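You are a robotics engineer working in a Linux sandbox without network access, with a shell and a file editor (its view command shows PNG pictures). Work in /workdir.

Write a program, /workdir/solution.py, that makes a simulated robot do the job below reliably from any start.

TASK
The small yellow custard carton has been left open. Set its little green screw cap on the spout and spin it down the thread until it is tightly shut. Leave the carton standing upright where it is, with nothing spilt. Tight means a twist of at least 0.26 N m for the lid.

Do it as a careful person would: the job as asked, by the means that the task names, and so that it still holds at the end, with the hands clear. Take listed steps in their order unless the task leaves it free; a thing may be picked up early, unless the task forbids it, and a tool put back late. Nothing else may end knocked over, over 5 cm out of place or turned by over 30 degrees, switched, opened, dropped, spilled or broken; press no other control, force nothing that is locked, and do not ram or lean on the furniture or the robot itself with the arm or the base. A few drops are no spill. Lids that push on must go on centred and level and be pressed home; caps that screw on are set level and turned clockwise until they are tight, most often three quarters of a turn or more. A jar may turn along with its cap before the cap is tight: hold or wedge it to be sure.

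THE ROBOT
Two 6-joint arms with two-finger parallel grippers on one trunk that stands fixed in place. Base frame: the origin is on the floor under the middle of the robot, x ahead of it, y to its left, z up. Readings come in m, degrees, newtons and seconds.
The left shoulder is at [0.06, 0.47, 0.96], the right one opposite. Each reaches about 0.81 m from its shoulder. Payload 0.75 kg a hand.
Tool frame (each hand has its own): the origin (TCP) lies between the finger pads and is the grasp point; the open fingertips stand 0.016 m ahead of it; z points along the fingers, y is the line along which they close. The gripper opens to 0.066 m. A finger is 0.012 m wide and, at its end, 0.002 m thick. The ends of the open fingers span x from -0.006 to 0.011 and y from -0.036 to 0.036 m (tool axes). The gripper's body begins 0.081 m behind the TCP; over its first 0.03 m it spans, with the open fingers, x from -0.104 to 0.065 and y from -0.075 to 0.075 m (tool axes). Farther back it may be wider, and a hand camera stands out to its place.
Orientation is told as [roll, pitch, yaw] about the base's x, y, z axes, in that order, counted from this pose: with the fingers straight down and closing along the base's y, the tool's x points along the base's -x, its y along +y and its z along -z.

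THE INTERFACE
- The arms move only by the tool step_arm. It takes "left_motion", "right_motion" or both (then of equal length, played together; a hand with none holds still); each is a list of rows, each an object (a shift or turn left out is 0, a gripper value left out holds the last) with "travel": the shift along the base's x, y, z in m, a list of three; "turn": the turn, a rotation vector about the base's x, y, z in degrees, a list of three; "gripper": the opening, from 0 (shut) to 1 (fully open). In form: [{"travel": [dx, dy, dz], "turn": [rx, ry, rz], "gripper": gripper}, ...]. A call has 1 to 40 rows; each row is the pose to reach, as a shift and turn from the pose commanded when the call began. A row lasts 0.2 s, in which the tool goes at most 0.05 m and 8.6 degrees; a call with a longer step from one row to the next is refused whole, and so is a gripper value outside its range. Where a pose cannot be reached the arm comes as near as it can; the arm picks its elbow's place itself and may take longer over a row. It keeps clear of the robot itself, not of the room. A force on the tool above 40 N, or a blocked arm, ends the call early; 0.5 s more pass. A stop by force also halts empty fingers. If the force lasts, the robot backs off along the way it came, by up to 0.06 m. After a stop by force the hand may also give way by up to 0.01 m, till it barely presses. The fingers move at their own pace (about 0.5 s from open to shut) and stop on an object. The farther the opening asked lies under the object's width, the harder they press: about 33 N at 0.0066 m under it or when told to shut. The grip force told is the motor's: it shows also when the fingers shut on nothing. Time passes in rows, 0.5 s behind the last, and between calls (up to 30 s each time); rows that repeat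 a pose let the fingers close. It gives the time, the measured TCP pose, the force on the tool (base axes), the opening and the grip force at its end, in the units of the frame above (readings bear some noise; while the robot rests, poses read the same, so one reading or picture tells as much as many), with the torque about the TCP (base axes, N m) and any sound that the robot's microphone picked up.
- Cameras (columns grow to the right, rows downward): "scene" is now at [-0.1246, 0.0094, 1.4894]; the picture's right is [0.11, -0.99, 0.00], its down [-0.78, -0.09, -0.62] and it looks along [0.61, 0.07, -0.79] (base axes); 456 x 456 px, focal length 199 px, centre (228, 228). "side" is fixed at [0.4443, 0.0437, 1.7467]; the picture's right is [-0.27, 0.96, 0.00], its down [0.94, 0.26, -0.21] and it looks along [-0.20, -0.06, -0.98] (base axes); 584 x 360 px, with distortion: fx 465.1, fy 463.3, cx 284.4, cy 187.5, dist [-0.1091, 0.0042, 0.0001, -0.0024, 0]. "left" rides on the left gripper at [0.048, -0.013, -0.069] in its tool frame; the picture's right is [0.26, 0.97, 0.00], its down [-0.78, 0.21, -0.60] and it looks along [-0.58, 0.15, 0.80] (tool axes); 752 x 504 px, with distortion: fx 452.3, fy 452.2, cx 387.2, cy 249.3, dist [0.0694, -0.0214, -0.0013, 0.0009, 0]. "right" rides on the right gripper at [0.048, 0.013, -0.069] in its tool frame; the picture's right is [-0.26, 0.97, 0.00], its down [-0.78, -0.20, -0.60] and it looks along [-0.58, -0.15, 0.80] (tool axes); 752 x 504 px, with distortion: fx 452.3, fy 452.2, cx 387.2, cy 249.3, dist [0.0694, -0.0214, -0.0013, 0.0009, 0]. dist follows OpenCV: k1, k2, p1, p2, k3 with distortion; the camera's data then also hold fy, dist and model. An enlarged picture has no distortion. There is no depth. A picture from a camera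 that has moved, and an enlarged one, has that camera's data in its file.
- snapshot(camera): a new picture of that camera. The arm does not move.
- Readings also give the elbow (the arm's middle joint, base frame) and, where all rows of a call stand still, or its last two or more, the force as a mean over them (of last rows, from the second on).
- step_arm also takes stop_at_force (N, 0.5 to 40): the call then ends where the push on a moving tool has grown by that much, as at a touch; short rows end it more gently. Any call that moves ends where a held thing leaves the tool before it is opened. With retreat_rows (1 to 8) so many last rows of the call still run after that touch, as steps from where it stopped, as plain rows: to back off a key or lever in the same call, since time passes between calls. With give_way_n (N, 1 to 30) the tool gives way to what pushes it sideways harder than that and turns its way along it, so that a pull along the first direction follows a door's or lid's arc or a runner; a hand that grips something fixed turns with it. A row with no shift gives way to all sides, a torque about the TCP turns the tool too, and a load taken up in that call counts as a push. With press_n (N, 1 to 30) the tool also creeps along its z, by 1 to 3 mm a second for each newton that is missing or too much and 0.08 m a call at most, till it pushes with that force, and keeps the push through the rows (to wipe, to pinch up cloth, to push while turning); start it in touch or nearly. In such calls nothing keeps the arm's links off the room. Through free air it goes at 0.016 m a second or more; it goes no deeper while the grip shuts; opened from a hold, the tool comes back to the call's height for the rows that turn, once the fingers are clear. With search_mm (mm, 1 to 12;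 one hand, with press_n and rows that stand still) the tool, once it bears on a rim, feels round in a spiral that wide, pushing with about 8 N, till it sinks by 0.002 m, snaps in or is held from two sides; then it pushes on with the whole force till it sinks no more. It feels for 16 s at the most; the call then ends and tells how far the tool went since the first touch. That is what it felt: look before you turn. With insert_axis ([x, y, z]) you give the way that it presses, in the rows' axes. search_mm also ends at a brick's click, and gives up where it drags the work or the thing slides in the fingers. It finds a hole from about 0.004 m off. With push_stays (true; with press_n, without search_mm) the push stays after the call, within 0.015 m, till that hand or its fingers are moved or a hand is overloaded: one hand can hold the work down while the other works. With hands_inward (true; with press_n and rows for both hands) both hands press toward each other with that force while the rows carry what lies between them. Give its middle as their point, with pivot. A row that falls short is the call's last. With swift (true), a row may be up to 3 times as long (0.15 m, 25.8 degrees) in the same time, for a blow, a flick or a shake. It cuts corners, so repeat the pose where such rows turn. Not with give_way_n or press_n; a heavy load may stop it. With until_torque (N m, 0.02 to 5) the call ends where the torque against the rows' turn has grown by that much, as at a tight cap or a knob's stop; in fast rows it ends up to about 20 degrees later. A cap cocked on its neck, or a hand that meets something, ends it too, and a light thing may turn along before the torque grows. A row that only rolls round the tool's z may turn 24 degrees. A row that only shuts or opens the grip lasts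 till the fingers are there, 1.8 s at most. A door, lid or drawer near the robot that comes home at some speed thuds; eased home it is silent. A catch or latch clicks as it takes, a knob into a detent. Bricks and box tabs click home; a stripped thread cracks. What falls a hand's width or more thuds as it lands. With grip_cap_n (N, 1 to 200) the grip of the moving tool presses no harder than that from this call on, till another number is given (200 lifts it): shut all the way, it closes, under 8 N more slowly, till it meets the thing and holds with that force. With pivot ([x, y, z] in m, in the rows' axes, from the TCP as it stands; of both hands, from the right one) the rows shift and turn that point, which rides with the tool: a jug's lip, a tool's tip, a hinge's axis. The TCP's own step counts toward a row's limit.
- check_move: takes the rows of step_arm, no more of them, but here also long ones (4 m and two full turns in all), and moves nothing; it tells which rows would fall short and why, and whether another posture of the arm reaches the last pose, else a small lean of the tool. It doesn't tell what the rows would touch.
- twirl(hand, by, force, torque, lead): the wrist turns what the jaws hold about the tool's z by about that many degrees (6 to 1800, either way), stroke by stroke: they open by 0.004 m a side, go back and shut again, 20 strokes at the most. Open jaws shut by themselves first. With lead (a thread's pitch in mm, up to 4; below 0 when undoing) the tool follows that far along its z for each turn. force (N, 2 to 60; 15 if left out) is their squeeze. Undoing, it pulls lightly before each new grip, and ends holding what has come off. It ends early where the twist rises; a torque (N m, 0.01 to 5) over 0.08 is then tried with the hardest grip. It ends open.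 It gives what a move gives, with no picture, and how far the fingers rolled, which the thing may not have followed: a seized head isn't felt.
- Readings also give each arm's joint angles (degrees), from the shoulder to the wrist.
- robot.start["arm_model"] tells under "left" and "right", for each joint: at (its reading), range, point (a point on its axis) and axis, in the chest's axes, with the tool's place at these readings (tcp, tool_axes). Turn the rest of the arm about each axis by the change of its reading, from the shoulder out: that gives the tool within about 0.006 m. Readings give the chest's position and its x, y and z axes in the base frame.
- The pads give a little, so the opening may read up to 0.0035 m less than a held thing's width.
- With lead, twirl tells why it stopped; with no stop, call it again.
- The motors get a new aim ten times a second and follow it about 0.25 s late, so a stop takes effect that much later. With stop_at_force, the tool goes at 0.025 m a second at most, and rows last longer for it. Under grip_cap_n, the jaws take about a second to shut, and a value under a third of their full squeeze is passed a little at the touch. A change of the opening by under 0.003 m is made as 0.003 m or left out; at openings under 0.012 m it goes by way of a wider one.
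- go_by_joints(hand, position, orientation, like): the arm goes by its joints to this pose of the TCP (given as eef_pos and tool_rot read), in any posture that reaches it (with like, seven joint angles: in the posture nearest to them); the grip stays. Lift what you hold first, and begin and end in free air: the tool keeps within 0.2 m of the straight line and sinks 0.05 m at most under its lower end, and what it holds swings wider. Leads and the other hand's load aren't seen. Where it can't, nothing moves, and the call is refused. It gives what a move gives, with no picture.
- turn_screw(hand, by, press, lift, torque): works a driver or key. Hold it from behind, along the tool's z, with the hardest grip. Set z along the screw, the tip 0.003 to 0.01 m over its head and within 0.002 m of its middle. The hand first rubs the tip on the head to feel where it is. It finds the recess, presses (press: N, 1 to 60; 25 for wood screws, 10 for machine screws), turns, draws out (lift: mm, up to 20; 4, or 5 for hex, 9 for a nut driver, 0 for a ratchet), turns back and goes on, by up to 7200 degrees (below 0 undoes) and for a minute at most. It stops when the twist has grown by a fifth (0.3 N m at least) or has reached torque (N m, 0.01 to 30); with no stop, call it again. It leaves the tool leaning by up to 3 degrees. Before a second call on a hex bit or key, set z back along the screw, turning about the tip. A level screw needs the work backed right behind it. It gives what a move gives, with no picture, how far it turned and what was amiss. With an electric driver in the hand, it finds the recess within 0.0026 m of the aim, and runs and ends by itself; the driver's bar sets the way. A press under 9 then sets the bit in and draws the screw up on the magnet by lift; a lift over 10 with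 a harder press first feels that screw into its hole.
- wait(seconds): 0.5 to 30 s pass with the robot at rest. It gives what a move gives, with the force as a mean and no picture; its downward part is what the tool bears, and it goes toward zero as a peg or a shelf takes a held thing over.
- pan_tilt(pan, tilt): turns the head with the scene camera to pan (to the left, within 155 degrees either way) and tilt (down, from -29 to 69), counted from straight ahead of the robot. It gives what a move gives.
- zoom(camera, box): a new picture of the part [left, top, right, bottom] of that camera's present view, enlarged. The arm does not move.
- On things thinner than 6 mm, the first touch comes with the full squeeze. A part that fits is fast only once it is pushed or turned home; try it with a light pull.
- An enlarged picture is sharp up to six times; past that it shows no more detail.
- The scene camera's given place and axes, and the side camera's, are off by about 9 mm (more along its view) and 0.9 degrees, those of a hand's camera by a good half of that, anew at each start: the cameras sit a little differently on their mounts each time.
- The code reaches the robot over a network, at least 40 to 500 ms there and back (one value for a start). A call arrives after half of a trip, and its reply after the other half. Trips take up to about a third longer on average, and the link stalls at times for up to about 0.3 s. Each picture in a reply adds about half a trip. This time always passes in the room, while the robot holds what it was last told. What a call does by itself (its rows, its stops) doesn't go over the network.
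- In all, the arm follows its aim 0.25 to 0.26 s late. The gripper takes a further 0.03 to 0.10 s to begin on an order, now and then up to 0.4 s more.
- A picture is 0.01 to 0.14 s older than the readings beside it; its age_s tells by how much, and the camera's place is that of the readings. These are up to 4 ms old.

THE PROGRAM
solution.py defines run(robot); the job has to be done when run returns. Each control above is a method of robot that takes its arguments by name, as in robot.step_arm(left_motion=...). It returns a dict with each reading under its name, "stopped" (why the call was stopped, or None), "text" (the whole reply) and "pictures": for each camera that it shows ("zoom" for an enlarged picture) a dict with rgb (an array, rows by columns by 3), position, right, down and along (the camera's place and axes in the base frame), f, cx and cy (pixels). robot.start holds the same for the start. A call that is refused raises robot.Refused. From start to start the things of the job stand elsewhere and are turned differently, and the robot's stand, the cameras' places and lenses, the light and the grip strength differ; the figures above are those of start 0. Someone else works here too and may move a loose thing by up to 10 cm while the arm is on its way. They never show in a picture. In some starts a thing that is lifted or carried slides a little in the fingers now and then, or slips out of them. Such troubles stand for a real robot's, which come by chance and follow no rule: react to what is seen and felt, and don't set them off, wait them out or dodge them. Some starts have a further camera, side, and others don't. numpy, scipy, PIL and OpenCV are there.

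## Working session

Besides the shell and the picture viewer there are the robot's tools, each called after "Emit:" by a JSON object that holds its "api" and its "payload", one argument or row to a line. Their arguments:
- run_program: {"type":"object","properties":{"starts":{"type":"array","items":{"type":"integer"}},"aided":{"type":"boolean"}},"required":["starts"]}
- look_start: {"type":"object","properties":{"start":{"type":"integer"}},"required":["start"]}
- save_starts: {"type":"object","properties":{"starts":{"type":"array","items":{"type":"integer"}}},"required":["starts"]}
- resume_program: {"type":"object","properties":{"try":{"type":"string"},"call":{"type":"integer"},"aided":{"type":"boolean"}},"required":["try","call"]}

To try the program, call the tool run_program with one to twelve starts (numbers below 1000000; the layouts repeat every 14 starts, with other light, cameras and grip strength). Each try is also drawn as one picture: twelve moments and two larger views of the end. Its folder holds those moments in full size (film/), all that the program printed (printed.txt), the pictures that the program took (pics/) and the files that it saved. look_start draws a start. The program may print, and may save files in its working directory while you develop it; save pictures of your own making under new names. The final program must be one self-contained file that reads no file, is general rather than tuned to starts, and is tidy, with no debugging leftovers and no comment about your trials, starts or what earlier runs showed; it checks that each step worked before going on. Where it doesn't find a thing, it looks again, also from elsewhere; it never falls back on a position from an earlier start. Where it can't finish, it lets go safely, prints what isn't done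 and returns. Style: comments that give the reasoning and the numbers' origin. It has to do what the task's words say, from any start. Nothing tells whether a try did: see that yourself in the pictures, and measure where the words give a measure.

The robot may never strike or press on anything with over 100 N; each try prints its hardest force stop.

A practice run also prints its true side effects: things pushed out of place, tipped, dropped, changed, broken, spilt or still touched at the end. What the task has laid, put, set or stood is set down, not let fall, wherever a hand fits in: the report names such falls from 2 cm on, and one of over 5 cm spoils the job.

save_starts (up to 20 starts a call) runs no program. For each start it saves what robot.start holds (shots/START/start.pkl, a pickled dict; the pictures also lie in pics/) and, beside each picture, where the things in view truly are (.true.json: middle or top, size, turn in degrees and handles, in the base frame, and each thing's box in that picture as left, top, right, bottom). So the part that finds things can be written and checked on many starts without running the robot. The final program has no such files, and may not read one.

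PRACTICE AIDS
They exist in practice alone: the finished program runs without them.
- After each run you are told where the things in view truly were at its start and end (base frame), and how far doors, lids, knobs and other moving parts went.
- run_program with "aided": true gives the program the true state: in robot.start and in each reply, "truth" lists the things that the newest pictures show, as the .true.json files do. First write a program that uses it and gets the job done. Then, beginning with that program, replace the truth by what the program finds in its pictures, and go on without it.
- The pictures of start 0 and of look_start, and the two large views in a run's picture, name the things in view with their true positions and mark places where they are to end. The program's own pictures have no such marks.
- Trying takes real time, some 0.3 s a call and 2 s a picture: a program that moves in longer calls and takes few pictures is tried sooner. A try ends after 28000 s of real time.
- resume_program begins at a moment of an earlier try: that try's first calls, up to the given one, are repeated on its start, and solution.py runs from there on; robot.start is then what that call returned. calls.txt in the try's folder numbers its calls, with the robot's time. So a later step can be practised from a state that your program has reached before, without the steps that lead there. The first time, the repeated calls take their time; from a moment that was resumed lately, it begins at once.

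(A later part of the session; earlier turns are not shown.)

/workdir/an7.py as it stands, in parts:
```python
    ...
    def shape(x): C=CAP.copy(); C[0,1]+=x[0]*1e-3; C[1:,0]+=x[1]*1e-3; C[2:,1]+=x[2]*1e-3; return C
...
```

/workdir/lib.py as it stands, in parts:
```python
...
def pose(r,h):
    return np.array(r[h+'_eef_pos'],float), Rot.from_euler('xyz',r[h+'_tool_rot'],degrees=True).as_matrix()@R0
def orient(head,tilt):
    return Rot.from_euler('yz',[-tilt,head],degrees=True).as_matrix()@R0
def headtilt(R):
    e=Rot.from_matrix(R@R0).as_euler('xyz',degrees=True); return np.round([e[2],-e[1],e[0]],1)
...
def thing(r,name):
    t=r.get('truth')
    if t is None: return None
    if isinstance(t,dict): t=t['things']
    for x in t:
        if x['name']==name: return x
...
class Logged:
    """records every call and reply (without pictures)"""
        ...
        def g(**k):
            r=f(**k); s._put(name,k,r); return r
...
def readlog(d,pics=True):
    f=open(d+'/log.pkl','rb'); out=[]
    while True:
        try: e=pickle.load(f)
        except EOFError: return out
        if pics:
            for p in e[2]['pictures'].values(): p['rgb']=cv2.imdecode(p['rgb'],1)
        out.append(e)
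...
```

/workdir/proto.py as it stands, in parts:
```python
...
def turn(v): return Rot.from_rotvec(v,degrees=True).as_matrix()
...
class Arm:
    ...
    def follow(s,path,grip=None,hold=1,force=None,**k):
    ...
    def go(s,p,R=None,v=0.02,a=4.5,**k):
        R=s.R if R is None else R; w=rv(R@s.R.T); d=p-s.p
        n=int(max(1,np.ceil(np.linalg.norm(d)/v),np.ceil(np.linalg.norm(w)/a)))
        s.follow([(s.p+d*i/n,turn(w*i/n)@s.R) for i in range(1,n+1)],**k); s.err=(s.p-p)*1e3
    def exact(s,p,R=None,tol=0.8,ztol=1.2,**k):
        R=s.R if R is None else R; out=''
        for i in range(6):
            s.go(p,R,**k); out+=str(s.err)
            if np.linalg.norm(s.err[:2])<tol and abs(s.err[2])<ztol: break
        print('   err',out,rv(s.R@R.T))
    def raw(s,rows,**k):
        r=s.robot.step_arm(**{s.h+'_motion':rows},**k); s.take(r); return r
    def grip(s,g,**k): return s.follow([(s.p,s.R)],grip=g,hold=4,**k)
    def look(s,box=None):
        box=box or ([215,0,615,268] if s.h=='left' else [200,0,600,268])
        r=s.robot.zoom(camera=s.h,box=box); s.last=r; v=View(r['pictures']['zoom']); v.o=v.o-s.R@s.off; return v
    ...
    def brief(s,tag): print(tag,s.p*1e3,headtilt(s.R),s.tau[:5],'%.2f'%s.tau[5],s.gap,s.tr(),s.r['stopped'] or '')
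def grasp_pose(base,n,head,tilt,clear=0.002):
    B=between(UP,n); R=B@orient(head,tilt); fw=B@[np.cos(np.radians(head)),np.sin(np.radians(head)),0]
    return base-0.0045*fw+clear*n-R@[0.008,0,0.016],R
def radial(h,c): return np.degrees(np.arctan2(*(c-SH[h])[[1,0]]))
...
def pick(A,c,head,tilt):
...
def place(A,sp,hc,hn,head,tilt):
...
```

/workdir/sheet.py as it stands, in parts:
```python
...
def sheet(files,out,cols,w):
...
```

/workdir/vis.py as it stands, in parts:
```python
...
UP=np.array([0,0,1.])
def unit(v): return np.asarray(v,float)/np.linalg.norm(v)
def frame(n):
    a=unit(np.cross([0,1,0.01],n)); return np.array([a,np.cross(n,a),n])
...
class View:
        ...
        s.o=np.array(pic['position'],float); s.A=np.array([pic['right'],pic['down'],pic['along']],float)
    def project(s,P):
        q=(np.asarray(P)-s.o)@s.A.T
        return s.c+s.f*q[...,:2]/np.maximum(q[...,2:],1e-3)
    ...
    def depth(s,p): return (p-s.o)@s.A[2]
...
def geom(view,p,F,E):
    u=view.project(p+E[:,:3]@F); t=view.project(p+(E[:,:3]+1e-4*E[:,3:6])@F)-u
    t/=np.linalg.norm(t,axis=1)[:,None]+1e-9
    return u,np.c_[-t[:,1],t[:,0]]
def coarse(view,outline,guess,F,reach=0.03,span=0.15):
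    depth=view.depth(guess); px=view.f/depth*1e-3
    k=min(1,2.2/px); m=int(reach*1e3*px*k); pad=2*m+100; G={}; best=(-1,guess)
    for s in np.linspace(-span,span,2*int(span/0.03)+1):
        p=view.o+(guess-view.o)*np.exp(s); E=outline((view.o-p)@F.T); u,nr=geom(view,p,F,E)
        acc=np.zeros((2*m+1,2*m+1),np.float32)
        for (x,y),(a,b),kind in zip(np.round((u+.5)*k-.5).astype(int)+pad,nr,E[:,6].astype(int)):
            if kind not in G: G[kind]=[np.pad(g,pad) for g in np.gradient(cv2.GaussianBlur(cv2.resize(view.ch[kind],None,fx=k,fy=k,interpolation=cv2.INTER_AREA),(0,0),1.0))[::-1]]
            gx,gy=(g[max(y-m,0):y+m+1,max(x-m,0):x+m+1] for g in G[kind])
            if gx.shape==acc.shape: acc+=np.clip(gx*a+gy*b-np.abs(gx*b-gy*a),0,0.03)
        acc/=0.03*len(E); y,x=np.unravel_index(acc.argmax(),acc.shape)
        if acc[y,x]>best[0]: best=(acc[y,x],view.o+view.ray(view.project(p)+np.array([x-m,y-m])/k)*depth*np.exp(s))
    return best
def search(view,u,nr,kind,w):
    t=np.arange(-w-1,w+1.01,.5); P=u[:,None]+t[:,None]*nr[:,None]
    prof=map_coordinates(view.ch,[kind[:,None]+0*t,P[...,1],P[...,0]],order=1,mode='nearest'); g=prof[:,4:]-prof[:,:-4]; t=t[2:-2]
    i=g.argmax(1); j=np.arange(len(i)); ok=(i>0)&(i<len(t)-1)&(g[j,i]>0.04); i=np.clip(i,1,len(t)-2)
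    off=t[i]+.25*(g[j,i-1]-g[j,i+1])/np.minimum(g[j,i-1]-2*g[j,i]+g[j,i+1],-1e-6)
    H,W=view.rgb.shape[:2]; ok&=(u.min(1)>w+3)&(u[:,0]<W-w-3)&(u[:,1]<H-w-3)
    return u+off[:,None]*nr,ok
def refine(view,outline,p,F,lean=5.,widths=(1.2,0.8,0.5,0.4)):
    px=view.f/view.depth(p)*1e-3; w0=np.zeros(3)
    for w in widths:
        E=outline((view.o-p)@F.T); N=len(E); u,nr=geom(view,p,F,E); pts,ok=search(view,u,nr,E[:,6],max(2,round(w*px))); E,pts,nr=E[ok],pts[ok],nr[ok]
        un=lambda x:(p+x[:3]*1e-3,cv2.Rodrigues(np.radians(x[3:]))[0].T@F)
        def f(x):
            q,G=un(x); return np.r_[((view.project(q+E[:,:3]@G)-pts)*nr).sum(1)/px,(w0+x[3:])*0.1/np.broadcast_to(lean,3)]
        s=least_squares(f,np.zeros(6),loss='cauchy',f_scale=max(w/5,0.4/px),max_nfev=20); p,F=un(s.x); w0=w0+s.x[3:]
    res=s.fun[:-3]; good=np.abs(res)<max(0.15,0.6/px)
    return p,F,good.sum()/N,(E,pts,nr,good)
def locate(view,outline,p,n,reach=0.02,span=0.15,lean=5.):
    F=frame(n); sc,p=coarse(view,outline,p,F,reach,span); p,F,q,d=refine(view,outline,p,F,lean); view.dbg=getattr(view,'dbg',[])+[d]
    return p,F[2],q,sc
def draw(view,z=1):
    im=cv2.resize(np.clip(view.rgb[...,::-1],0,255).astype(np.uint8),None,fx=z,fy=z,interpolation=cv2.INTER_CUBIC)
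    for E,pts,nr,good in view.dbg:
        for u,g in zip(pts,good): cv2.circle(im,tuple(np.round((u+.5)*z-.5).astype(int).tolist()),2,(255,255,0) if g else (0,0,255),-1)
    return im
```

```bash
cd /workdir; cat > solution.py <<'E'
import sys,os,time
sys.path.insert(0,'/workdir')
from proto import *
def run(robot):
    robot=Logged(robot)
    A=Arm(robot,'left'); B=Arm(robot,'right')
    c=np.array(thing(robot.start,'lid')['centre']); c[2]=0.89
    sp=np.array(thing(robot.start,'custard carton')['centre']); sp[2]=1.023
    B.go(np.array((0.35,-0.3,1.1)),orient(45,30))
    hc,hn=pick(A,c,radial('left',c)+35,25)
    hd=radial('left',sp)
    sp,sn,hc,hn=place(A,sp,hc,hn,hd+35,25)
    A.raw([{}]*6,press_n=3,insert_axis=(-sn).tolist()); A.brief('pressed')
    c=A.p+A.R@hc; R=A.R
    Ri=turn(-60*sn)@R; A.follow([(c-turn(-a*sn)@R@hc,turn(-a*sn)@R) for a in range(4,61,4)],force=-sn*4); A.brief('turn')
    A.free=False; A.grip(0.65); A.free=True; A.brief('open')
    A.go(A.p+[0,0,0.02]); 
    p,R=grasp_pose(c+sn*0.012,sn,hd+100,0); A.go(p,R)
    for back in (0.005,0):
        c,n,q,_=locate(A.look(),cap_outline,c,sn,0.02,0.1); print('cap',c*1e3,n[:2]*57.3,q)
        p,R=grasp_pose(c,n,hd+100,0); A.exact(p+n*back+R[:,0]*0.002,R,tol=1,ztol=1)
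    A.grip(0); A.brief('shut')
    c,n,q,_=locate(A.look(),held,c,n,0.005,0.06); hc=(c-A.p)@A.R; print('held',hc*1e3,n@A.R*57.3,q)
    pickle.dump((c,n,hc,A.off,robot.start),open('/workdir/state9.pkl','wb'))
E
```

```text
(no output)
```

Emit:
{"api": "run_program", "payload": {
  "starts": [7],
  "aided": true
}}

```text
start 7: the program ran to its end; ended at 57 s after 37 calls; force stops 0; side effects: passata carton is still touched; passata carton/cap is still touched; picture: runs/009_start7/film.png
truly, at the start (base frame, m): custard carton middle [0.393, 0.188, 0.956], turned -1.0 degrees; mug middle [0.61, 0.281, 1.294], turned -129.0 degrees; mug middle [0.613, 0.445, 1.294], turned -120.0 degrees; mug middle [0.609, 0.113, 1.294], turned -122.0 degrees; fruit bowl middle [0.55, 0.55, 0.932], turned 90.0 degrees; lid middle [0.41, 0.0, 0.895], turned 90.0 degrees; apple middle [0.66, 0.15, 0.92], turned 90.0 degrees; mug middle [0.731, 0.278, 1.294], turned -127.0 degrees; soup bowl middle [0.668, -0.258, 1.281], turned -90.0 degrees; mug middle [0.727, 0.449, 1.294], turned -126.0 degrees
truly, at the end (base frame, m): custard carton middle [0.394, 0.187, 0.957], turned 0.0 degrees; lid middle [0.399, 0.189, 1.026], turned 72.0 degrees; apple middle [0.66, 0.15, 0.92], turned 90.0 degrees; apple middle [0.66, 0.05, 0.92], turned 140.0 degrees; mug middle [0.609, 0.113, 1.294], turned -122.0 degrees; mug middle [0.61, 0.281, 1.294], turned -129.0 degrees; soup bowl middle [0.668, -0.258, 1.281], turned -90.0 degrees; apple middle [0.66, -0.05, 0.923], turned -170.0 degrees; dresser top drawer middle [0.482, -0.242, 0.739], slid to 0.0 (shut 0.0, open 0.3); apple middle [0.66, -0.15, 0.92], turned -120.0 degrees; fruit bowl middle [0.55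, 0.55, 0.932], turned 90.0 degrees; mug middle [0.613, 0.445, 1.294], turned -120.0 degrees; mug middle [0.729, 0.112, 1.294], turned -127.0 degrees; mug middle [0.731, 0.278, 1.294], turned -127.0 degrees; soup bowl middle [0.664, -0.057, 1.281], turned -89.0 degrees
truly, parts that move: dresser top drawer slides from 0 (shut) to 300 (open) mm: 0 at the start, 0 to 0 on the way, 0 at the end; dresser third drawer slides from 0 (shut) to 300 (open) mm: 0 at the start, 0 to 0 on the way, 0 at the end
calib [ 6.2 -4.5 -2.2] 0.99999934 1.0
cap [418.6   8.8 885.5] [-2. -3.] 0.8142857142857143
   err [ 0.6 -0.1  1.1] [-0.  -0.1  0. ]
cap [418.6   6.5 886.9] [-1.9 -2.7] 0.8
   err [0.2 0.9 1.1][-0.2  0.2 -0.9] [-0.2 -0.1 -0.2]
shut t 16.4 [415.    7.7 906.5] [-20.   26.2   3.5] F [-0.7, 2.6, 0.0] tau [ 0.4  0.3 -0.2 -0.1  0.1 -0. ] roll -0.03 gap 0.0261 29.4 stop None []
cap [419.5   7.2 887.7] [-2.5 -2.6] 0.9166666666666666 in tool [ 4.4 -0.1 18.8] [-23.9  -0.1 -52.1]
      truth lid [411   1 896] yaw 90 tilt 0 cus [393 188 956] yaw -1 tilt 0
up t 20.4 [ 376.6   12.9 1075.6] [-19.3  26.8   2.8] F [0.7, 2.1, -9.0] tau [ 0.8 -4.  -2.5  0.1  0.3 -0.1] roll -0.05 gap 0.0261 29.1 stop None []
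   err [-0.2 -0.6 -2.2] [0.6 0.3 0. ]
spout [ 399.5  195.5 1020.5] [ 0.3 -2.4] 0.62 0.50 cap-sp [-7.1 -8.  18.4] [0.4 1.1] 0.85
      truth lid [ 385  181 1047] yaw 103 tilt 3 cus [393 188 956] yaw -1 tilt 0
   err [-1.7 -2.2 -2.4][1.4 1.4 5.6][ 0.7 -1.   0.3][-1.   0.7  1.6][ 1.   0.3 -1.7][0.4 0.1 1. ] [-0.1 -0.3 -0.1]
spout [ 398.3  194.7 1021.9] [-1.  -2.2] 0.56 0.35 cap-sp [1.9 0.8 6.6] [1.6 0.5] 0.80
      truth lid [ 393  189 1037] yaw 103 tilt 2 cus [393 188 956] yaw -1 tilt 0
   err [-0.4  0.2  4.2][ 0.6  0.1 -1.5] [ 0.2  0.1 -0.3]
pressed [ 396.3  194.1 1039.5] [-7.  27.3  2.9] [-0.3  2.2  2.   0.1  0.3] 0.04 0.0261 lid [ 393  188 1028] yaw 102 tilt 1 cus [394 188 957] yaw -1 tilt 1 
turn [ 396.6  196.  1036.1] [-65.2  24.2  -0.4] [-1.1  2.7 -1.2 -0.1  0.3] -0.08 0.0261 lid [ 396  190 1029] yaw 44 tilt 1 cus [393 189 957] yaw -1 tilt 0 
open [ 397.2  196.2 1034.9] [-65.8  24.   -0.3] [-0.4 -0.8  1.3  0.1 -0.3] 0.01 0.043 lid [ 400  190 1024] yaw 64 tilt 38 cus [393 188 956] yaw -2 tilt 0 
cap [ 404.8  196.7 1019.9] [-12.8   5.7] 0.14285714285714285
   err [ 0.2 -0.2  1.5][ 0.1  0.1 -0.8] [-0.  -0.2  0.2]
cap [ 402.9  196.7 1009.6] [ 6.  16.9] 0.38571428571428573
   err [-0.9  0.2 -0.5] [0.3 0.2 0.7]
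shut [ 405.   203.6 1025.9] [ 60.  -17.8  -3.2] [-0.1  0.5  1.  -0.1  0. ] -0.01 0.027 lid [ 399  189 1026] yaw 72 tilt 39 cus [394 187 957] yaw 0 tilt 1 
held [ 8.  -0.2 13.6] [  1.1  10.8 -56.3] 0.6
```

```bash
cd /workdir; ls runs/009_start7/pics; cat runs/009_start7/calls.txt | cut -c1-150 | head -50; cat sheet.py
```

```text
000_left.json
000_left.png
000_right.json
000_right.png
000_scene.json
000_scene.png
000_side.json
000_side.png
005_left.json
005_left.png
006_zoom.json
006_zoom.png
008_zoom.json
008_zoom.png
013_zoom.json
013_zoom.png
019_zoom.json
019_zoom.png
028_zoom.json
028_zoom.png
038_zoom.json
038_zoom.png
041_zoom.json
041_zoom.png
045_zoom.json
045_zoom.png
1 3.3 s step_arm
2 7.3 s step_arm
3 9.4 s step_arm
4 9.5 s snapshot
5 9.8 s zoom
6 12.1 s step_arm
7 12.2 s zoom
8 13.7 s step_arm
9 14.7 s step_arm
10 16.4 s step_arm
11 16.5 s zoom
12 17.9 s step_arm
13 20.4 s step_arm
14 23.1 s step_arm
15 24.3 s step_arm
16 24.5 s zoom
17 26.3 s step_arm
18 27.4 s step_arm
19 28.6 s step_arm
20 29.7 s step_arm
21 30.7 s step_arm
22 31.8 s step_arm
23 31.9 s zoom
24 33.2 s step_arm
25 34.3 s step_arm
26 36.1 s step_arm
27 40.1 s step_arm
28 41.8 s step_arm
29 43.0 s step_arm
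30 49.7 s step_arm
31 49.8 s zoom
32 51.7 s step_arm
33 52.8 s step_arm
34 52.9 s zoom
35 54.9 s step_arm
36 56.6 s step_arm
37 56.8 s zoom
import sys,cv2,numpy as np
def sheet(files,out,cols,w):
    ims=[]
    for f in files:
        im=cv2.imread(f) if isinstance(f,str) else f
        h=int(im.shape[0]*w/im.shape[1]); im=cv2.resize(im,(w,h),interpolation=cv2.INTER_AREA if w<im.shape[1] else cv2.INTER_CUBIC)
        if isinstance(f,str): cv2.putText(im,'/'.join(f.split('/')[-3:]).replace('pics/','').replace('.png','')[-26:],(3,14),0,0.45,(0,255,255),1)
        ims.append(im)
    H=max(i.shape[0] for i in ims)
    ims=[np.pad(i,((0,H-i.shape[0]),(0,0),(0,0))) for i in ims]
    while len(ims)%cols: ims.append(ims[0]*0)
    cv2.imwrite(out,np.vstack([np.hstack(ims[i:i+cols]) for i in range(0,len(ims),cols)]))
if __name__=='__main__':
    sheet(sys.argv[4:],sys.argv[1],int(sys.argv[2]),int(sys.argv[3]))
```

```bash
cd /workdir; python3 sheet.py v/a.png 2 600 runs/009_start7/pics/{019,028,038,045}_zoom.png
```

```text
(no output)
```

View /workdir/v/a.png

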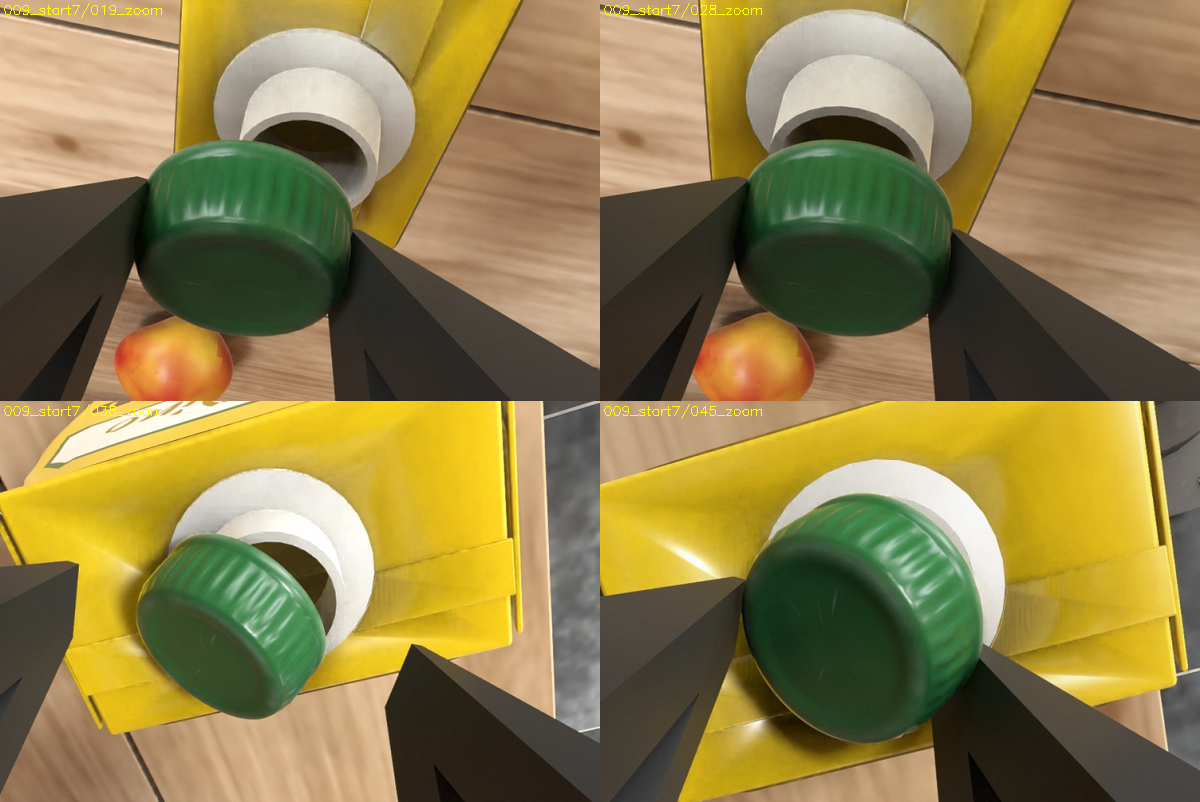

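```bash
cd /workdir; python3 - <<'E'
import re
s=open('vis.py').read()
s=s.replace("""    def project(s,P):""","""        s.hidden=np.zeros(rgb.shape[:2],np.uint8)
    def hide(s,P):
        cv2.fillConvexPoly(s.hidden,cv2.convexHull(np.clip(s.project(P),-9999,9999).astype(np.int32)),1)
    def project(s,P):""",1)
s=s.replace("G[kind]=[np.pad(g,pad) for g in","G[kind]=[np.pad(g*(1-cv2.resize(view.hidden,g.shape[::-1],interpolation=cv2.INTER_NEAREST)),pad) for g in")
s=s.replace("""    H,W=view.rgb.shape[:2]; ok&=(u.min(1)>w+3)&(u[:,0]<W-w-3)&(u[:,1]<H-w-3)
    return u+off[:,None]*nr,ok""","""    H,W=view.rgb.shape[:2]; seen=(u.min(1)>w+3)&(u[:,0]<W-w-3)&(u[:,1]<H-w-3)&(map_coordinates(view.hidden,u.T[::-1],order=0)==0)
    return u+off[:,None]*nr,ok&seen,seen.sum()""")
s=s.replace("N=len(E); u,nr=geom(view,p,F,E); pts,ok=search","u,nr=geom(view,p,F,E); pts,ok,N=search")
s=s.replace("good.sum()/N,","good.sum()/max(N,20),")
s+='''
def hide_cap(v,c,n,m=0.0008):
    F=frame(n); v.hide(np.concatenate([c+((r+m)*RING+z*UP)@F for z,r in ((-m,.0137),(.009,.0133),(.0104+m,.012))]))
def hide_fingers(v,p,R,gap,m=0.001):
    for s in (1,-1):
        P=[(x,s*(gap/2+y),z) for x,y,z in ((.008+m,-m,.016+m),(-.002-m,-m,.016+m),(.008+m,.0015+m,.016+m),(-.002-m,.0015+m,.016+m),(.0146+m,.002,-.016),(.0146+m,.015+m,-.016),(-.0126-m,.002,-.016),(-.0126-m,.015,-.016))]
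        v.hide(p+np.array(P)@R.T)
'''
open('vis.py','w').write(s)
E
cat > an9.py <<'E'
from proto import *
import sheet,sys
def go(d,off,hc,hn,sp0=None):
    L=readlog(d); ims=[]; out=[]
    for i,(name,k,r) in enumerate(L):
        if 'left_eef_pos' in r: p,R=pose(r,'left'); gap=r['left_finger_gap']
        if name!='zoom': continue
        v=View(r['pictures']['zoom']); v.o=v.o-R@off
        if p[2]<1: continue
        c,n,q,sc=locate(v,held if gap<.03 else cap_outline,p+R@hc,UP,0.015,0.12)
        if q<0.6: print(i,'bad',q); continue
        hide_cap(v,c,n); hide_fingers(v,p,R,gap)
        sp,sn,q2,sc2=locate(v,spout_outline,c+0.006*n if sp0 is None else sp0,n,0.012,0.09,lean=2)
        fw=unit((c-v.o)*[1,1,0]); M=np.array([unit(fw-n*(fw@n)),np.cross(n,fw),n])
        print(i,headtilt(R),gap,'q %.2f %.2f sc %.2f'%(q,q2,sc2),'c-sp',np.round(M@(c-sp)*1e3,2).tolist(),'dn',M[:2]@(n-sn)*57.3,'depth %.1f'%(v.depth(c)*1e3),'| lid',thing(r,'lid')['centre'][2])
        im=draw(v); im[v.hidden>0]//=2; ims.append(im)
    return ims
sp,sn,hc,hn,off,st=pickle.load(open('state7.pkl','rb'))
a=go('runs/007_start3',off,hc,hn,sp); b=go('runs/008_start3',off,hc,hn)
c,n,_,off,st=pickle.load(open('state9.pkl','rb'))
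c=go('runs/009_start7',off,np.array([.0044,0,.0188]),hn,np.array([.399,.195,1.021]))
sheet.sheet(a[-2:]+b[3:5]+c[:2],'v/a.png',3,500)
E
python3 an9.py
```

```text
25 [-5.9 32.8 -0.1] 0.0259 q 0.92 0.44 sc 0.87 c-sp [-3.35, -3.45, 19.62] dn [ 5.9 -1.1] depth 99.9 | lid 1.047
29 [-4.8 33.  -1.9] 0.0259 q 0.70 0.46 sc 0.51 c-sp [10.01, 0.26, -0.43] dn [0.6 0.1] depth 99.9 | lid 1.03
34 [-4.8 35.3 -2.1] 0.026 q 0.97 0.46 sc 0.29 c-sp [5.08, -0.57, -5.45] dn [ 3.7 -2. ] depth 100.1 | lid 1.024
1 [-4.8 35.3 -2.1] 0.026 q 0.95 0.32 sc 0.29 c-sp [5.33, -0.4, -5.59] dn [ 3.4 -1.5] depth 100.1 | lid 1.024
10 [-76.6  35.7  -1.5] 0.043 q 0.86 0.18 sc 0.23 c-sp [10.5, -5.72, -0.4] dn [1.4 2.8] depth 99.8 | lid 1.023
12 [-7.8 31.7  2.5] 0.0429 q 0.89 0.55 sc 0.29 c-sp [5.87, 0.98, -7.99] dn [-2.9  2.2] depth 95.1 | lid 1.023
15 [-5.4 34.8 -1.2] 0.0261 q 0.92 0.43 sc 0.28 c-sp [7.79, 0.51, -7.28] dn [1.9 1.4] depth 100.3 | lid 1.023
24 [-77.4  35.1  -0.1] 0.043 q 0.86 0.16 sc 0.26 c-sp [0.05, -1.84, 6.55] dn [ 3.5 -2.6] depth 102.4 | lid 1.023
26 [-8.1 32.   2.2] 0.043 q 0.86 0.45 sc 0.30 c-sp [5.41, 0.49, -8.87] dn [-2.   1.1] depth 107.2 | lid 1.023
29 [-4.2 33.8 -1.3] 0.0262 q 0.93 0.32 sc 0.27 c-sp [5.1, -0.86, -5.34] dn [-0.6  1.8] depth 99.1 | lid 1.023
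38 [-75.8  34.5  -1. ] 0.0433 q 0.86 0.67 sc 0.25 c-sp [-0.66, 0.11, -6.29] dn [-1.2  0.5] depth 100.3 | lid 1.022
40 [-7.5 31.8  2.3] 0.0432 q 0.89 0.50 sc 0.29 c-sp [4.57, 0.21, -8.4] dn [0.5 0.8] depth 102.1 | lid 1.022
44 [-4.8 34.2 -1.6] 0.026 q 0.93 0.43 sc 0.27 c-sp [6.58, -2.32, -9.43] dn [ 2.  -7.4] depth 99.2 | lid 1.022
53 [-76.8  34.4  -0.4] 0.043 q 0.89 0.18 sc 0.27 c-sp [-0.13, 5.87, 5.85] dn [0.5 0.4] depth 100.7 | lid 1.021
55 [-7.9 31.9  2. ] 0.043 q 0.90 0.44 sc 0.28 c-sp [7.42, 0.95, -10.91] dn [-9.8  1.7] depth 105.3 | lid 1.021
60 [-4.6 34.4 -1.4] 0.026 q 0.95 0.30 sc 0.24 c-sp [23.19, 2.95, -9.5] dn [-5.8 -8.9] depth 99.3 | lid 1.021
69 [-76.3  35.3  -0.7] 0.0431 q 0.84 0.18 sc 0.24 c-sp [-1.81, -11.31, -1.07] dn [ 0.2 -0.5] depth 98.9 | lid 1.021
71 [-7.4 31.9  1.8] 0.043 q 0.87 0.92 sc 0.27 c-sp [0.14, -0.12, -7.36] dn [-1.3 -0.4] depth 101.6 | lid 1.021
76 [-5.1 33.8 -1. ] 0.0261 q 0.92 0.79 sc 0.23 c-sp [0.37, 0.05, -7.88] dn [1.6 0.2] depth 99.3 | lid 1.021
85 [-77.4  34.1   0.2] 0.0432 q 0.84 0.19 sc 0.23 c-sp [9.26, 5.35, -0.22] dn [-0.2 -2.2] depth 98.9 | lid 1.021
87 [-8.  32.   2.5] 0.0432 q 0.83 0.69 sc 0.28 c-sp [0.23, 0.09, -7.49] dn [-1.8  0.1] depth 104.7 | lid 1.021
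16 [-5.5 24.6  0.6] 0.0261 q 0.85 0.87 sc 0.56 c-sp [-7.57, -7.41, 18.48] dn [0.5 1. ] depth 90.6 | lid 1.047
23 [-6.1 25.2  1.8] 0.0261 q 0.80 0.88 sc 0.48 c-sp [0.24, 1.06, 8.47] dn [0.2 0.9] depth 90.7 | lid 1.037
31 bad 0.21428571428571427
34 bad 0.37142857142857144
37 bad 0.4666666666666667
```

View /workdir/v/a.png

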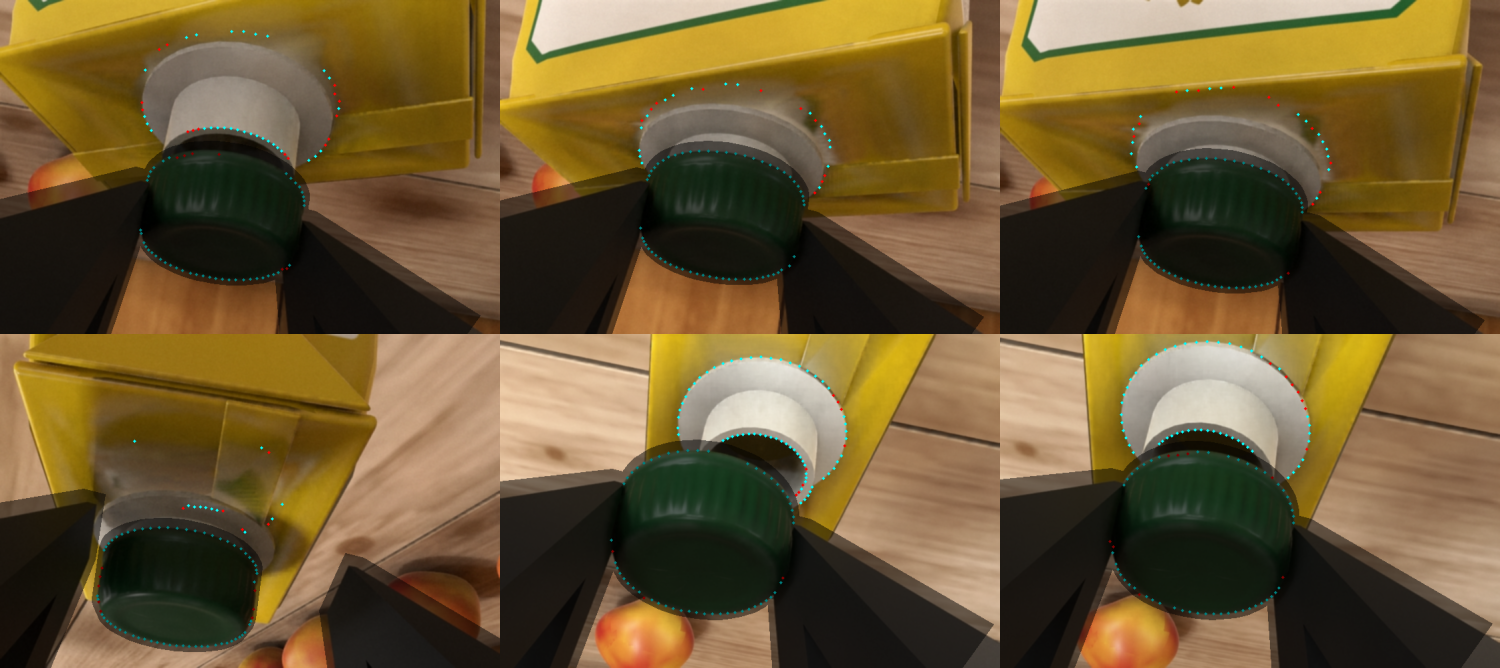

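```bash
cd /workdir; cat > an10.py <<'E'
from proto import *
import sheet
def tensor(rgb,sig):
    b=cv2.GaussianBlur(rgb,(0,0),sig); gy,gx=np.gradient(b,axis=(0,1))
    return (gx*gx).sum(2),(gy*gy).sum(2),(gx*gy).sum(2)
def sharp(rgb):
    rgb=rgb.astype(np.float32); xx,yy,xy=tensor(rgb,1.2); a,b,_=tensor(rgb,3.5)
    m=np.sqrt(xx+yy)-1.2*np.sqrt(a+b); noise=np.median(np.sqrt(xx+yy)); print(noise)
    return m/noise
ims=[]
for d,ii in (('runs/007_start3',(29,34)),('runs/008_start3',(10,53,60)),('runs/009_start7',(23,))):
    L=readlog(d)
    for i in ii:
        rgb=L[i][2]['pictures']['zoom']['rgb']; m=sharp(rgb)
        ims+=[np.clip(m[40:400,100:600]*80,0,255).astype(np.uint8)[...,None].repeat(3,2)]
sheet.sheet(ims,'v/a.png',3,500)
E
python3 an10.py
```

```text
1.4478459
1.4886993
1.7234552
1.7515726
1.3342423
1.3861064
```

View /workdir/v/a.png

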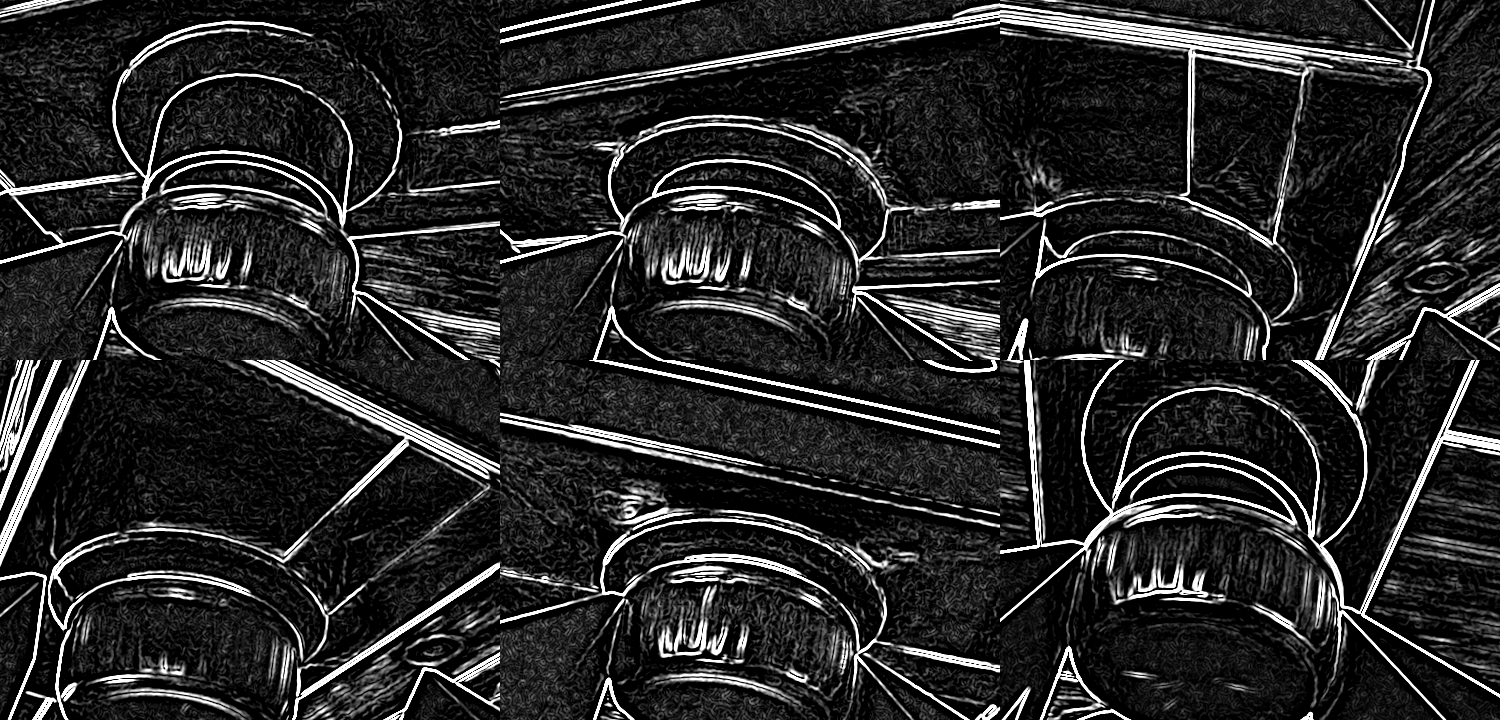

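```bash
cd /workdir; cp vis.py vis_old.py; cat > vis.py <<'E'
import numpy as np, cv2
from scipy.optimize import least_squares
from scipy.ndimage import map_coordinates
UP=np.array([0,0,1.])
def unit(v): return np.asarray(v,float)/np.linalg.norm(v)
def frame(n):
    a=unit(np.cross([0,1,0.01],n)); return np.array([a,np.cross(n,a),n])
DARK,GREEN,YELLOW,SHARP=range(4)
MIX=np.array([[.33,.33,.33],[1,-.5,0],[-.5,-.5,1]],np.float32)
def slopes(im,sig):
    return np.gradient(cv2.GaussianBlur(im,(0,0),sig),axis=(1,0))
class View:
    def __init__(s,pic):
        s.f,s.c=float(pic['f']),np.array([pic['cx'],pic['cy']],float)
        rgb=np.asarray(pic['rgb'])
        if pic.get('dist') is not None:
            K=np.array([[s.f,0,s.c[0]],[0,pic.get('fy',s.f),s.c[1]],[0,0,1]]); N=K.copy(); N[1,1]=s.f
            m=cv2.initUndistortRectifyMap(K,np.array(pic['dist'],float),None,N,rgb.shape[1::-1],cv2.CV_32FC1)
            rgb=cv2.remap(rgb,*m,cv2.INTER_LINEAR,borderMode=cv2.BORDER_REPLICATE)
        s.rgb=rgb.astype(np.float32)
        s.o=np.array(pic['position'],float); s.A=np.array([pic['right'],pic['down'],pic['along']],float)
        s.hidden=np.zeros(rgb.shape[:2],np.uint8)
        gx,gy=slopes(s.rgb,1.2); light=cv2.blur(s.rgb.mean(2),(41,41))+15
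        s.edges=[(gx@m/light,gy@m/light) for m in MIX]
        xx,yy,xy=(gx*gx).sum(2),(gy*gy).sum(2),(gx*gy).sum(2); fine=np.sqrt(xx+yy)+1e-6
        wx,wy=slopes(s.rgb,3.5); m=np.maximum(fine-1.2*np.sqrt((wx*wx+wy*wy).sum(2)),0)/np.median(fine)
        w=0.05*m*m/(m*m+1.5**2)*(1+0.02*m)/fine**2
        s.edges.append((w*(xx-yy),w*2*xy))
    def hide(s,P):
        cv2.fillConvexPoly(s.hidden,cv2.convexHull(np.clip(s.project(P),-9999,9999).astype(np.int32)),1)
    def project(s,P):
        q=(np.asarray(P)-s.o)@s.A.T
        return s.c+s.f*q[...,:2]/np.maximum(q[...,2:],1e-3)
    def ray(s,uv): return np.r_[(np.asarray(uv)-s.c)/s.f,1]@s.A
    def depth(s,p): return (p-s.o)@s.A[2]
def response(kind,gx,gy,a,b):
    if kind==SHARP: a,b=a*a-b*b,2*a*b
    return gx*a+gy*b-(0.6 if kind==SHARP else 1)*np.abs(gx*b-gy*a)
ANG=np.linspace(0,2*np.pi,60,endpoint=False); RING=np.c_[np.cos(ANG),np.sin(ANG),0*ANG]; ROUND=np.cross(UP,RING)
CAP=np.array([(0.0003,0.0137),(0.0089,0.0133),(0.0100,0.01283),(0.0104,0.01193)])
SP=dict(ri=0.00935,ro=0.0110,h=0.0100,rf=0.01624,t=0.00093,rb=0.0110)
def marks(X,T,kind): return np.c_[X,np.broadcast_to(T,np.shape(X)),np.full(len(X),kind)]
def hides(eye,X,r,z0,z1):
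    """points X that a cylinder about the z axis hides from the eye"""
    P=X[:,None]+np.linspace(0.001,0.05,50)[:,None]*((eye-X)/np.linalg.norm(eye-X,axis=1)[:,None])[:,None]
    return ((np.hypot(P[...,0],P[...,1])<r)&(P[...,2]>z0)&(P[...,2]<z1)).any(1)
def flanks(eye,r,z0,z1,kind):
    rho=np.hypot(*eye[:2]); out=[np.zeros((0,7))]
    for s in (1,-1) if rho>2*r else ():
        a=np.arctan2(eye[1],eye[0])+s*np.arccos(r/rho)
        out.append(marks([(r*np.cos(a),r*np.sin(a),z) for z in np.linspace(z0,z1,6)],s*UP,kind))
    return np.concatenate(out)
def spout_outline(eye,S=SP):
    ring=lambda r,z,k=SHARP:marks(r*RING+z*UP,ROUND,k)
    near=RING@unit(eye*[1,1,0]); fl=ring(S['rf'],-S['h'])
    return np.r_[ring(S['ri'],0,DARK),ring(S['ro'],0),ring(S['rb'],-S['h'])[near>0.25],fl[~hides(eye,fl[:,:3],S['ro']+.001,-S['h'],.001)],ring(S['rf'],-S['h']-S['t'])[near>0.6],flanks(eye,S['ro'],-S['h']+.001,-.001,SHARP)]
def cap_outline(eye,C=CAP,sides=True):
    out=[]
    for d,t in zip(RING,ROUND):
        X=np.outer(C[:,1],d)+np.outer(C[:,0],UP); e=eye-X[0]
        if e@d>0: out.append(np.r_[X[0],t,GREEN])
        else:
            e=eye-X; out.append(np.r_[X[np.argmin(np.arctan2(e[:,2],-e@d))],t,GREEN])
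    return np.r_[out,flanks(eye,C[:2,1].mean(),0.0015,0.0085,GREEN)] if sides else np.array(out)
def finger_outline(gap):
    out=[]; s=np.linspace(0.15,0.85,10)[:,None]
    a=np.array([0.008,gap/2,0.016]); b=a-[0.01,0,0]; c=a+[0,0.00145,0]
    for side in (1,-1):
        for u,v in ((b+0.016*np.array([-0.33,0.082,-1]),b),(b,a),(c,c+0.016*np.array([0.204,0.42,-1]))):
            out.append(marks((u+s*(v-u))*[1,side,1],np.tile(-side*unit(v-u)*[1,side,1],(10,1)),DARK))
    return np.concatenate(out)
def geom(view,p,F,E):
    u=view.project(p+E[:,:3]@F); t=view.project(p+(E[:,:3]+1e-4*E[:,3:6])@F)-u
    t/=np.linalg.norm(t,axis=1)[:,None]+1e-9
    return u,np.c_[-t[:,1],t[:,0]]
def coarse(view,outline,guess,F,reach=0.03,span=0.15,step=0.02):
    depth=view.depth(guess); px=view.f/depth*1e-3
    k=min(1,2.6/px); m=int(reach*1e3*px*k); pad=2*m+100; G={}; best=(-1,guess)
    for s in np.linspace(-span,span,2*int(span/step)+1):
        p=view.o+(guess-view.o)*np.exp(s); E=outline((view.o-p)@F.T); u,nr=geom(view,p,F,E)
        acc=np.zeros((2*m+1,2*m+1),np.float32)
        for (x,y),(a,b),kind in zip(np.round((u+.5)*k-.5).astype(int)+pad,nr.astype(np.float32),E[:,6].astype(int)):
            if kind not in G: G[kind]=[np.pad(cv2.GaussianBlur(cv2.resize(g*(1-view.hidden)/k,None,fx=k,fy=k,interpolation=cv2.INTER_AREA),(0,0),0.9),pad) for g in view.edges[kind]]
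            gx,gy=(g[max(y-m,0):max(y+m+1,0),max(x-m,0):max(x+m+1,0)] for g in G[kind])
            if gx.shape==acc.shape: acc+=np.clip(response(kind,gx,gy,a,b),0,0.03)
        acc/=0.03*len(E); y,x=np.unravel_index(acc.argmax(),acc.shape)
        if acc[y,x]>best[0]: best=(acc[y,x],view.o+view.ray(view.project(p)+np.array([x-m,y-m])/k)*depth*np.exp(s))
    return best
def search(view,u,nr,kinds,w):
    t=np.arange(-w,w+.01,.5); P=(u[:,None]+t[:,None]*nr[:,None]); g=np.zeros(P.shape[:2])
    for kind in set(kinds.astype(int)):
        m=kinds==kind; gx,gy=(map_coordinates(e,P[m].T[::-1],order=1).T for e in view.edges[kind])
        g[m]=response(kind,gx,gy,nr[m,:1],nr[m,1:])
    peak=(g[:,1:-1]>g[:,:-2])&(g[:,1:-1]>=g[:,2:])&(g[:,1:-1]>0.012)
    i=(peak*np.minimum(g[:,1:-1],0.1)*(1-0.6*np.abs(t[1:-1])/w)).argmax(1)+1; j=np.arange(len(i))
    off=t[i]+.25*(g[j,i-1]-g[j,i+1])/np.minimum(g[j,i-1]-2*g[j,i]+g[j,i+1],-1e-6)
    H,W=view.rgb.shape[:2]; seen=(u.min(1)>w+3)&(u[:,0]<W-w-3)&(u[:,1]<H-w-3)&(map_coordinates(view.hidden,u.T[::-1],order=0)==0)
    return u+off[:,None]*nr,peak.any(1)&seen,seen.sum()
def refine(view,outline,p,F,lean=5.,widths=(1.2,0.8,0.5,0.4)):
    px=view.f/view.depth(p)*1e-3; w0=np.zeros(3)
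    for w in widths:
        E=outline((view.o-p)@F.T); u,nr=geom(view,p,F,E); pts,ok,N=search(view,u,nr,E[:,6],max(2,round(w*px))); E,pts,nr=E[ok],pts[ok],nr[ok]
        un=lambda x:(p+x[:3]*1e-3,cv2.Rodrigues(np.radians(x[3:]))[0].T@F)
        def f(x):
            q,G=un(x); return np.r_[((view.project(q+E[:,:3]@G)-pts)*nr).sum(1)/px,(w0+x[3:])*0.1/np.broadcast_to(lean,3)]
        s=least_squares(f,np.zeros(6),loss='cauchy',f_scale=max(w/5,0.4/px),max_nfev=20); p,F=un(s.x); w0=w0+s.x[3:]
    res=s.fun[:-3]; good=np.abs(res)<max(0.15,0.6/px)
    return p,F,good.sum()/max(N,20),(E,pts,nr,good)
def locate(view,outline,p,n,reach=0.02,span=0.15,lean=5.):
    F=frame(n); sc,p=coarse(view,outline,p,F,reach,span); p,F,q,d=refine(view,outline,p,F,lean); view.dbg=getattr(view,'dbg',[])+[d]
    return p,F[2],q,sc
def draw(view,z=1):
    im=cv2.resize(np.clip(view.rgb[...,::-1],0,255).astype(np.uint8),None,fx=z,fy=z,interpolation=cv2.INTER_CUBIC)
    for E,pts,nr,good in view.dbg:
        for u,g in zip(pts,good): cv2.circle(im,tuple(np.round((u+.5)*z-.5).astype(int).tolist()),2,(255,255,0) if g else (0,0,255),-1)
    return im
def hide_cap(v,c,n,m=0.0008):
    F=frame(n); v.hide(np.concatenate([c+((r+m)*RING+z*UP)@F for z,r in ((0,.0137),(.009,.0133),(.0104+m,.012))]))
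def hide_fingers(v,p,R,gap,m=0.001):
    for s in (1,-1):
        P=[(x,s*(gap/2+y),z) for x,y,z in ((.008+m,-m,.016+m),(-.002-m,-m,.016+m),(.008+m,.0015+m,.016+m),(-.002-m,.0015+m,.016+m),(.0146+m,.002,-.016),(.0146+m,.015+m,-.016),(-.0126-m,.002,-.016),(-.0126-m,.015,-.016))]
        v.hide(p+np.array(P)@R.T)
E
time python3 an9.py
```

```text
25 [-5.9 32.8 -0.1] 0.0259 q 0.92 0.60 sc 0.83 c-sp [-3.43, -3.48, 19.29] dn [-0.  -1.2] depth 99.9 | lid 1.047
29 [-4.8 33.  -1.9] 0.0259 q 0.67 0.64 sc 0.62 c-sp [6.31, 0.48, 1.48] dn [0.6 1.3] depth 100.3 | lid 1.03
34 [-4.8 35.3 -2.1] 0.026 q 0.93 0.72 sc 0.34 c-sp [4.51, 0.04, -8.36] dn [ 1.3 -0. ] depth 100.2 | lid 1.024
1 [-4.8 35.3 -2.1] 0.026 q 0.92 0.70 sc 0.35 c-sp [4.4, 0.06, -8.29] dn [ 1.5 -0.1] depth 100.3 | lid 1.024
10 [-76.6  35.7  -1.5] 0.043 q 0.67 0.67 sc 0.24 c-sp [3.06, 0.03, -7.82] dn [ 2.7 -0.1] depth 99.2 | lid 1.023
12 [-7.8 31.7  2.5] 0.0429 q 0.93 0.60 sc 0.28 c-sp [3.13, 0.05, -8.48] dn [0.8 2.9] depth 95.4 | lid 1.023
15 [-5.4 34.8 -1.2] 0.0261 q 0.90 0.71 sc 0.32 c-sp [4.4, 0.05, -9.01] dn [ 1.1 -1.4] depth 100.4 | lid 1.023
24 [-77.4  35.1  -0.1] 0.043 q 0.94 0.61 sc 0.24 c-sp [4.5, 0.09, -9.46] dn [ 1.1 -1.3] depth 102.5 | lid 1.023
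26 [-8.1 32.   2.2] 0.043 q 0.89 0.66 sc 0.25 c-sp [0.36, 0.01, -6.19] dn [-2.7 -0.1] depth 107.5 | lid 1.023
29 [-4.2 33.8 -1.3] 0.0262 q 0.92 0.77 sc 0.30 c-sp [5.47, 0.37, -10.61] dn [-0.1 -3.6] depth 99.4 | lid 1.023
38 [-75.8  34.5  -1. ] 0.0433 q 0.96 0.52 sc 0.22 c-sp [-0.03, -0.06, -6.56] dn [-2.2  0.2] depth 100.5 | lid 1.022
40 [-7.5 31.8  2.3] 0.0432 q 0.92 0.81 sc 0.22 c-sp [-0.04, 0.04, -6.63] dn [-2.1  0. ] depth 102.1 | lid 1.022
44 [-4.8 34.2 -1.6] 0.026 q 0.90 0.71 sc 0.24 c-sp [0.3, 0.07, -6.89] dn [-1.6 -0. ] depth 99.4 | lid 1.022
53 [-76.8  34.4  -0.4] 0.043 q 0.97 0.17 sc 0.24 c-sp [11.68, 2.89, -0.36] dn [-5.4 -5.6] depth 100.9 | lid 1.021
55 [-7.9 31.9  2. ] 0.043 q 0.94 0.27 sc 0.24 c-sp [11.88, 0.43, 1.77] dn [-21.  -1.] depth 105.7 | lid 1.021
60 [-4.6 34.4 -1.4] 0.026 q 0.90 0.22 sc 0.27 c-sp [10.91, 2.59, 2.77] dn [-18.9  -6.8] depth 99.5 | lid 1.021
69 [-76.3  35.3  -0.7] 0.0431 q 0.96 0.12 sc 0.25 c-sp [9.68, 4.87, 1.9] dn [-7.4 -6.8] depth 99.1 | lid 1.021
71 [-7.4 31.9  1.8] 0.043 q 0.93 0.76 sc 0.22 c-sp [0.35, -0.04, -7.47] dn [-2.5 -0.3] depth 102.1 | lid 1.021
76 [-5.1 33.8 -1. ] 0.0261 q 0.92 0.70 sc 0.21 c-sp [0.91, -0.0, -7.91] dn [-1.8 -0.9] depth 99.6 | lid 1.021
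85 [-77.4  34.1   0.2] 0.0432 q 0.89 0.20 sc 0.19 c-sp [14.04, -8.42, -3.35] dn [0.3 1.1] depth 99.0 | lid 1.021
87 [-8.  32.   2.5] 0.0432 q 0.96 0.18 sc 0.24 c-sp [15.03, 2.17, -7.17] dn [ 9.2 -1. ] depth 104.7 | lid 1.021
16 [-5.5 24.6  0.6] 0.0261 q 0.80 0.66 sc 0.67 c-sp [-7.57, -7.37, 18.54] dn [-0.4  0.7] depth 90.8 | lid 1.047
23 [-6.1 25.2  1.8] 0.0261 q 0.87 0.64 sc 0.66 c-sp [0.27, 1.01, 8.36] dn [-0.5  0.8] depth 90.8 | lid 1.037
31 bad 0.2222222222222222
34 bad 0.20833333333333334
37 bad 0.38333333333333336
real	0m5.824s
user	0m5.652s
sys	0m0.300s
```

```bash
cd /workdir; cat > an11.py <<'E'
from proto import *
import sheet
sp,sn,hc,hn,off,st=pickle.load(open('state7.pkl','rb'))
ims=[]
L=readlog('runs/007_start3')
def overlay(v,p,F,outline,z=2):
    e=np.hypot(*v.edges[SHARP]); im=np.clip(e/0.07*160,0,255).astype(np.uint8)[...,None].repeat(3,2)
    im=cv2.resize(im,None,fx=z,fy=z,interpolation=cv2.INTER_CUBIC)
    E=outline((v.o-p)@F.T); u=v.project(p+E[:,:3]@F)
    for x in u: cv2.circle(im,tuple(np.round((x+.5)*z-.5).astype(int).tolist()),2,(0,0,255),-1)
    c=np.round(u.mean(0)*z).astype(int); im=np.pad(im,((400,400),(400,400),(0,0)))
    return im[c[1]+400-330:c[1]+400+330,c[0]+400-375:c[0]+400+375]
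if __name__=='__main__':
  for i in (25,29):
    v=View(L[i][2]['pictures']['zoom']); p,n,q,sc=locate(v,spout_outline,sp,UP,0.02,0.12); print(p,n,q)
    ims.append(overlay(v,p,frame(n),spout_outline))
  sheet.sheet(ims,'v/a.png',2,750)
E
python3 an11.py
```

```text
[0.5 0.1 1. ] [0. 0. 1.] 0.5767441860465117
[0.5 0.1 1. ] [0. 0. 1.] 0.45622119815668205
```

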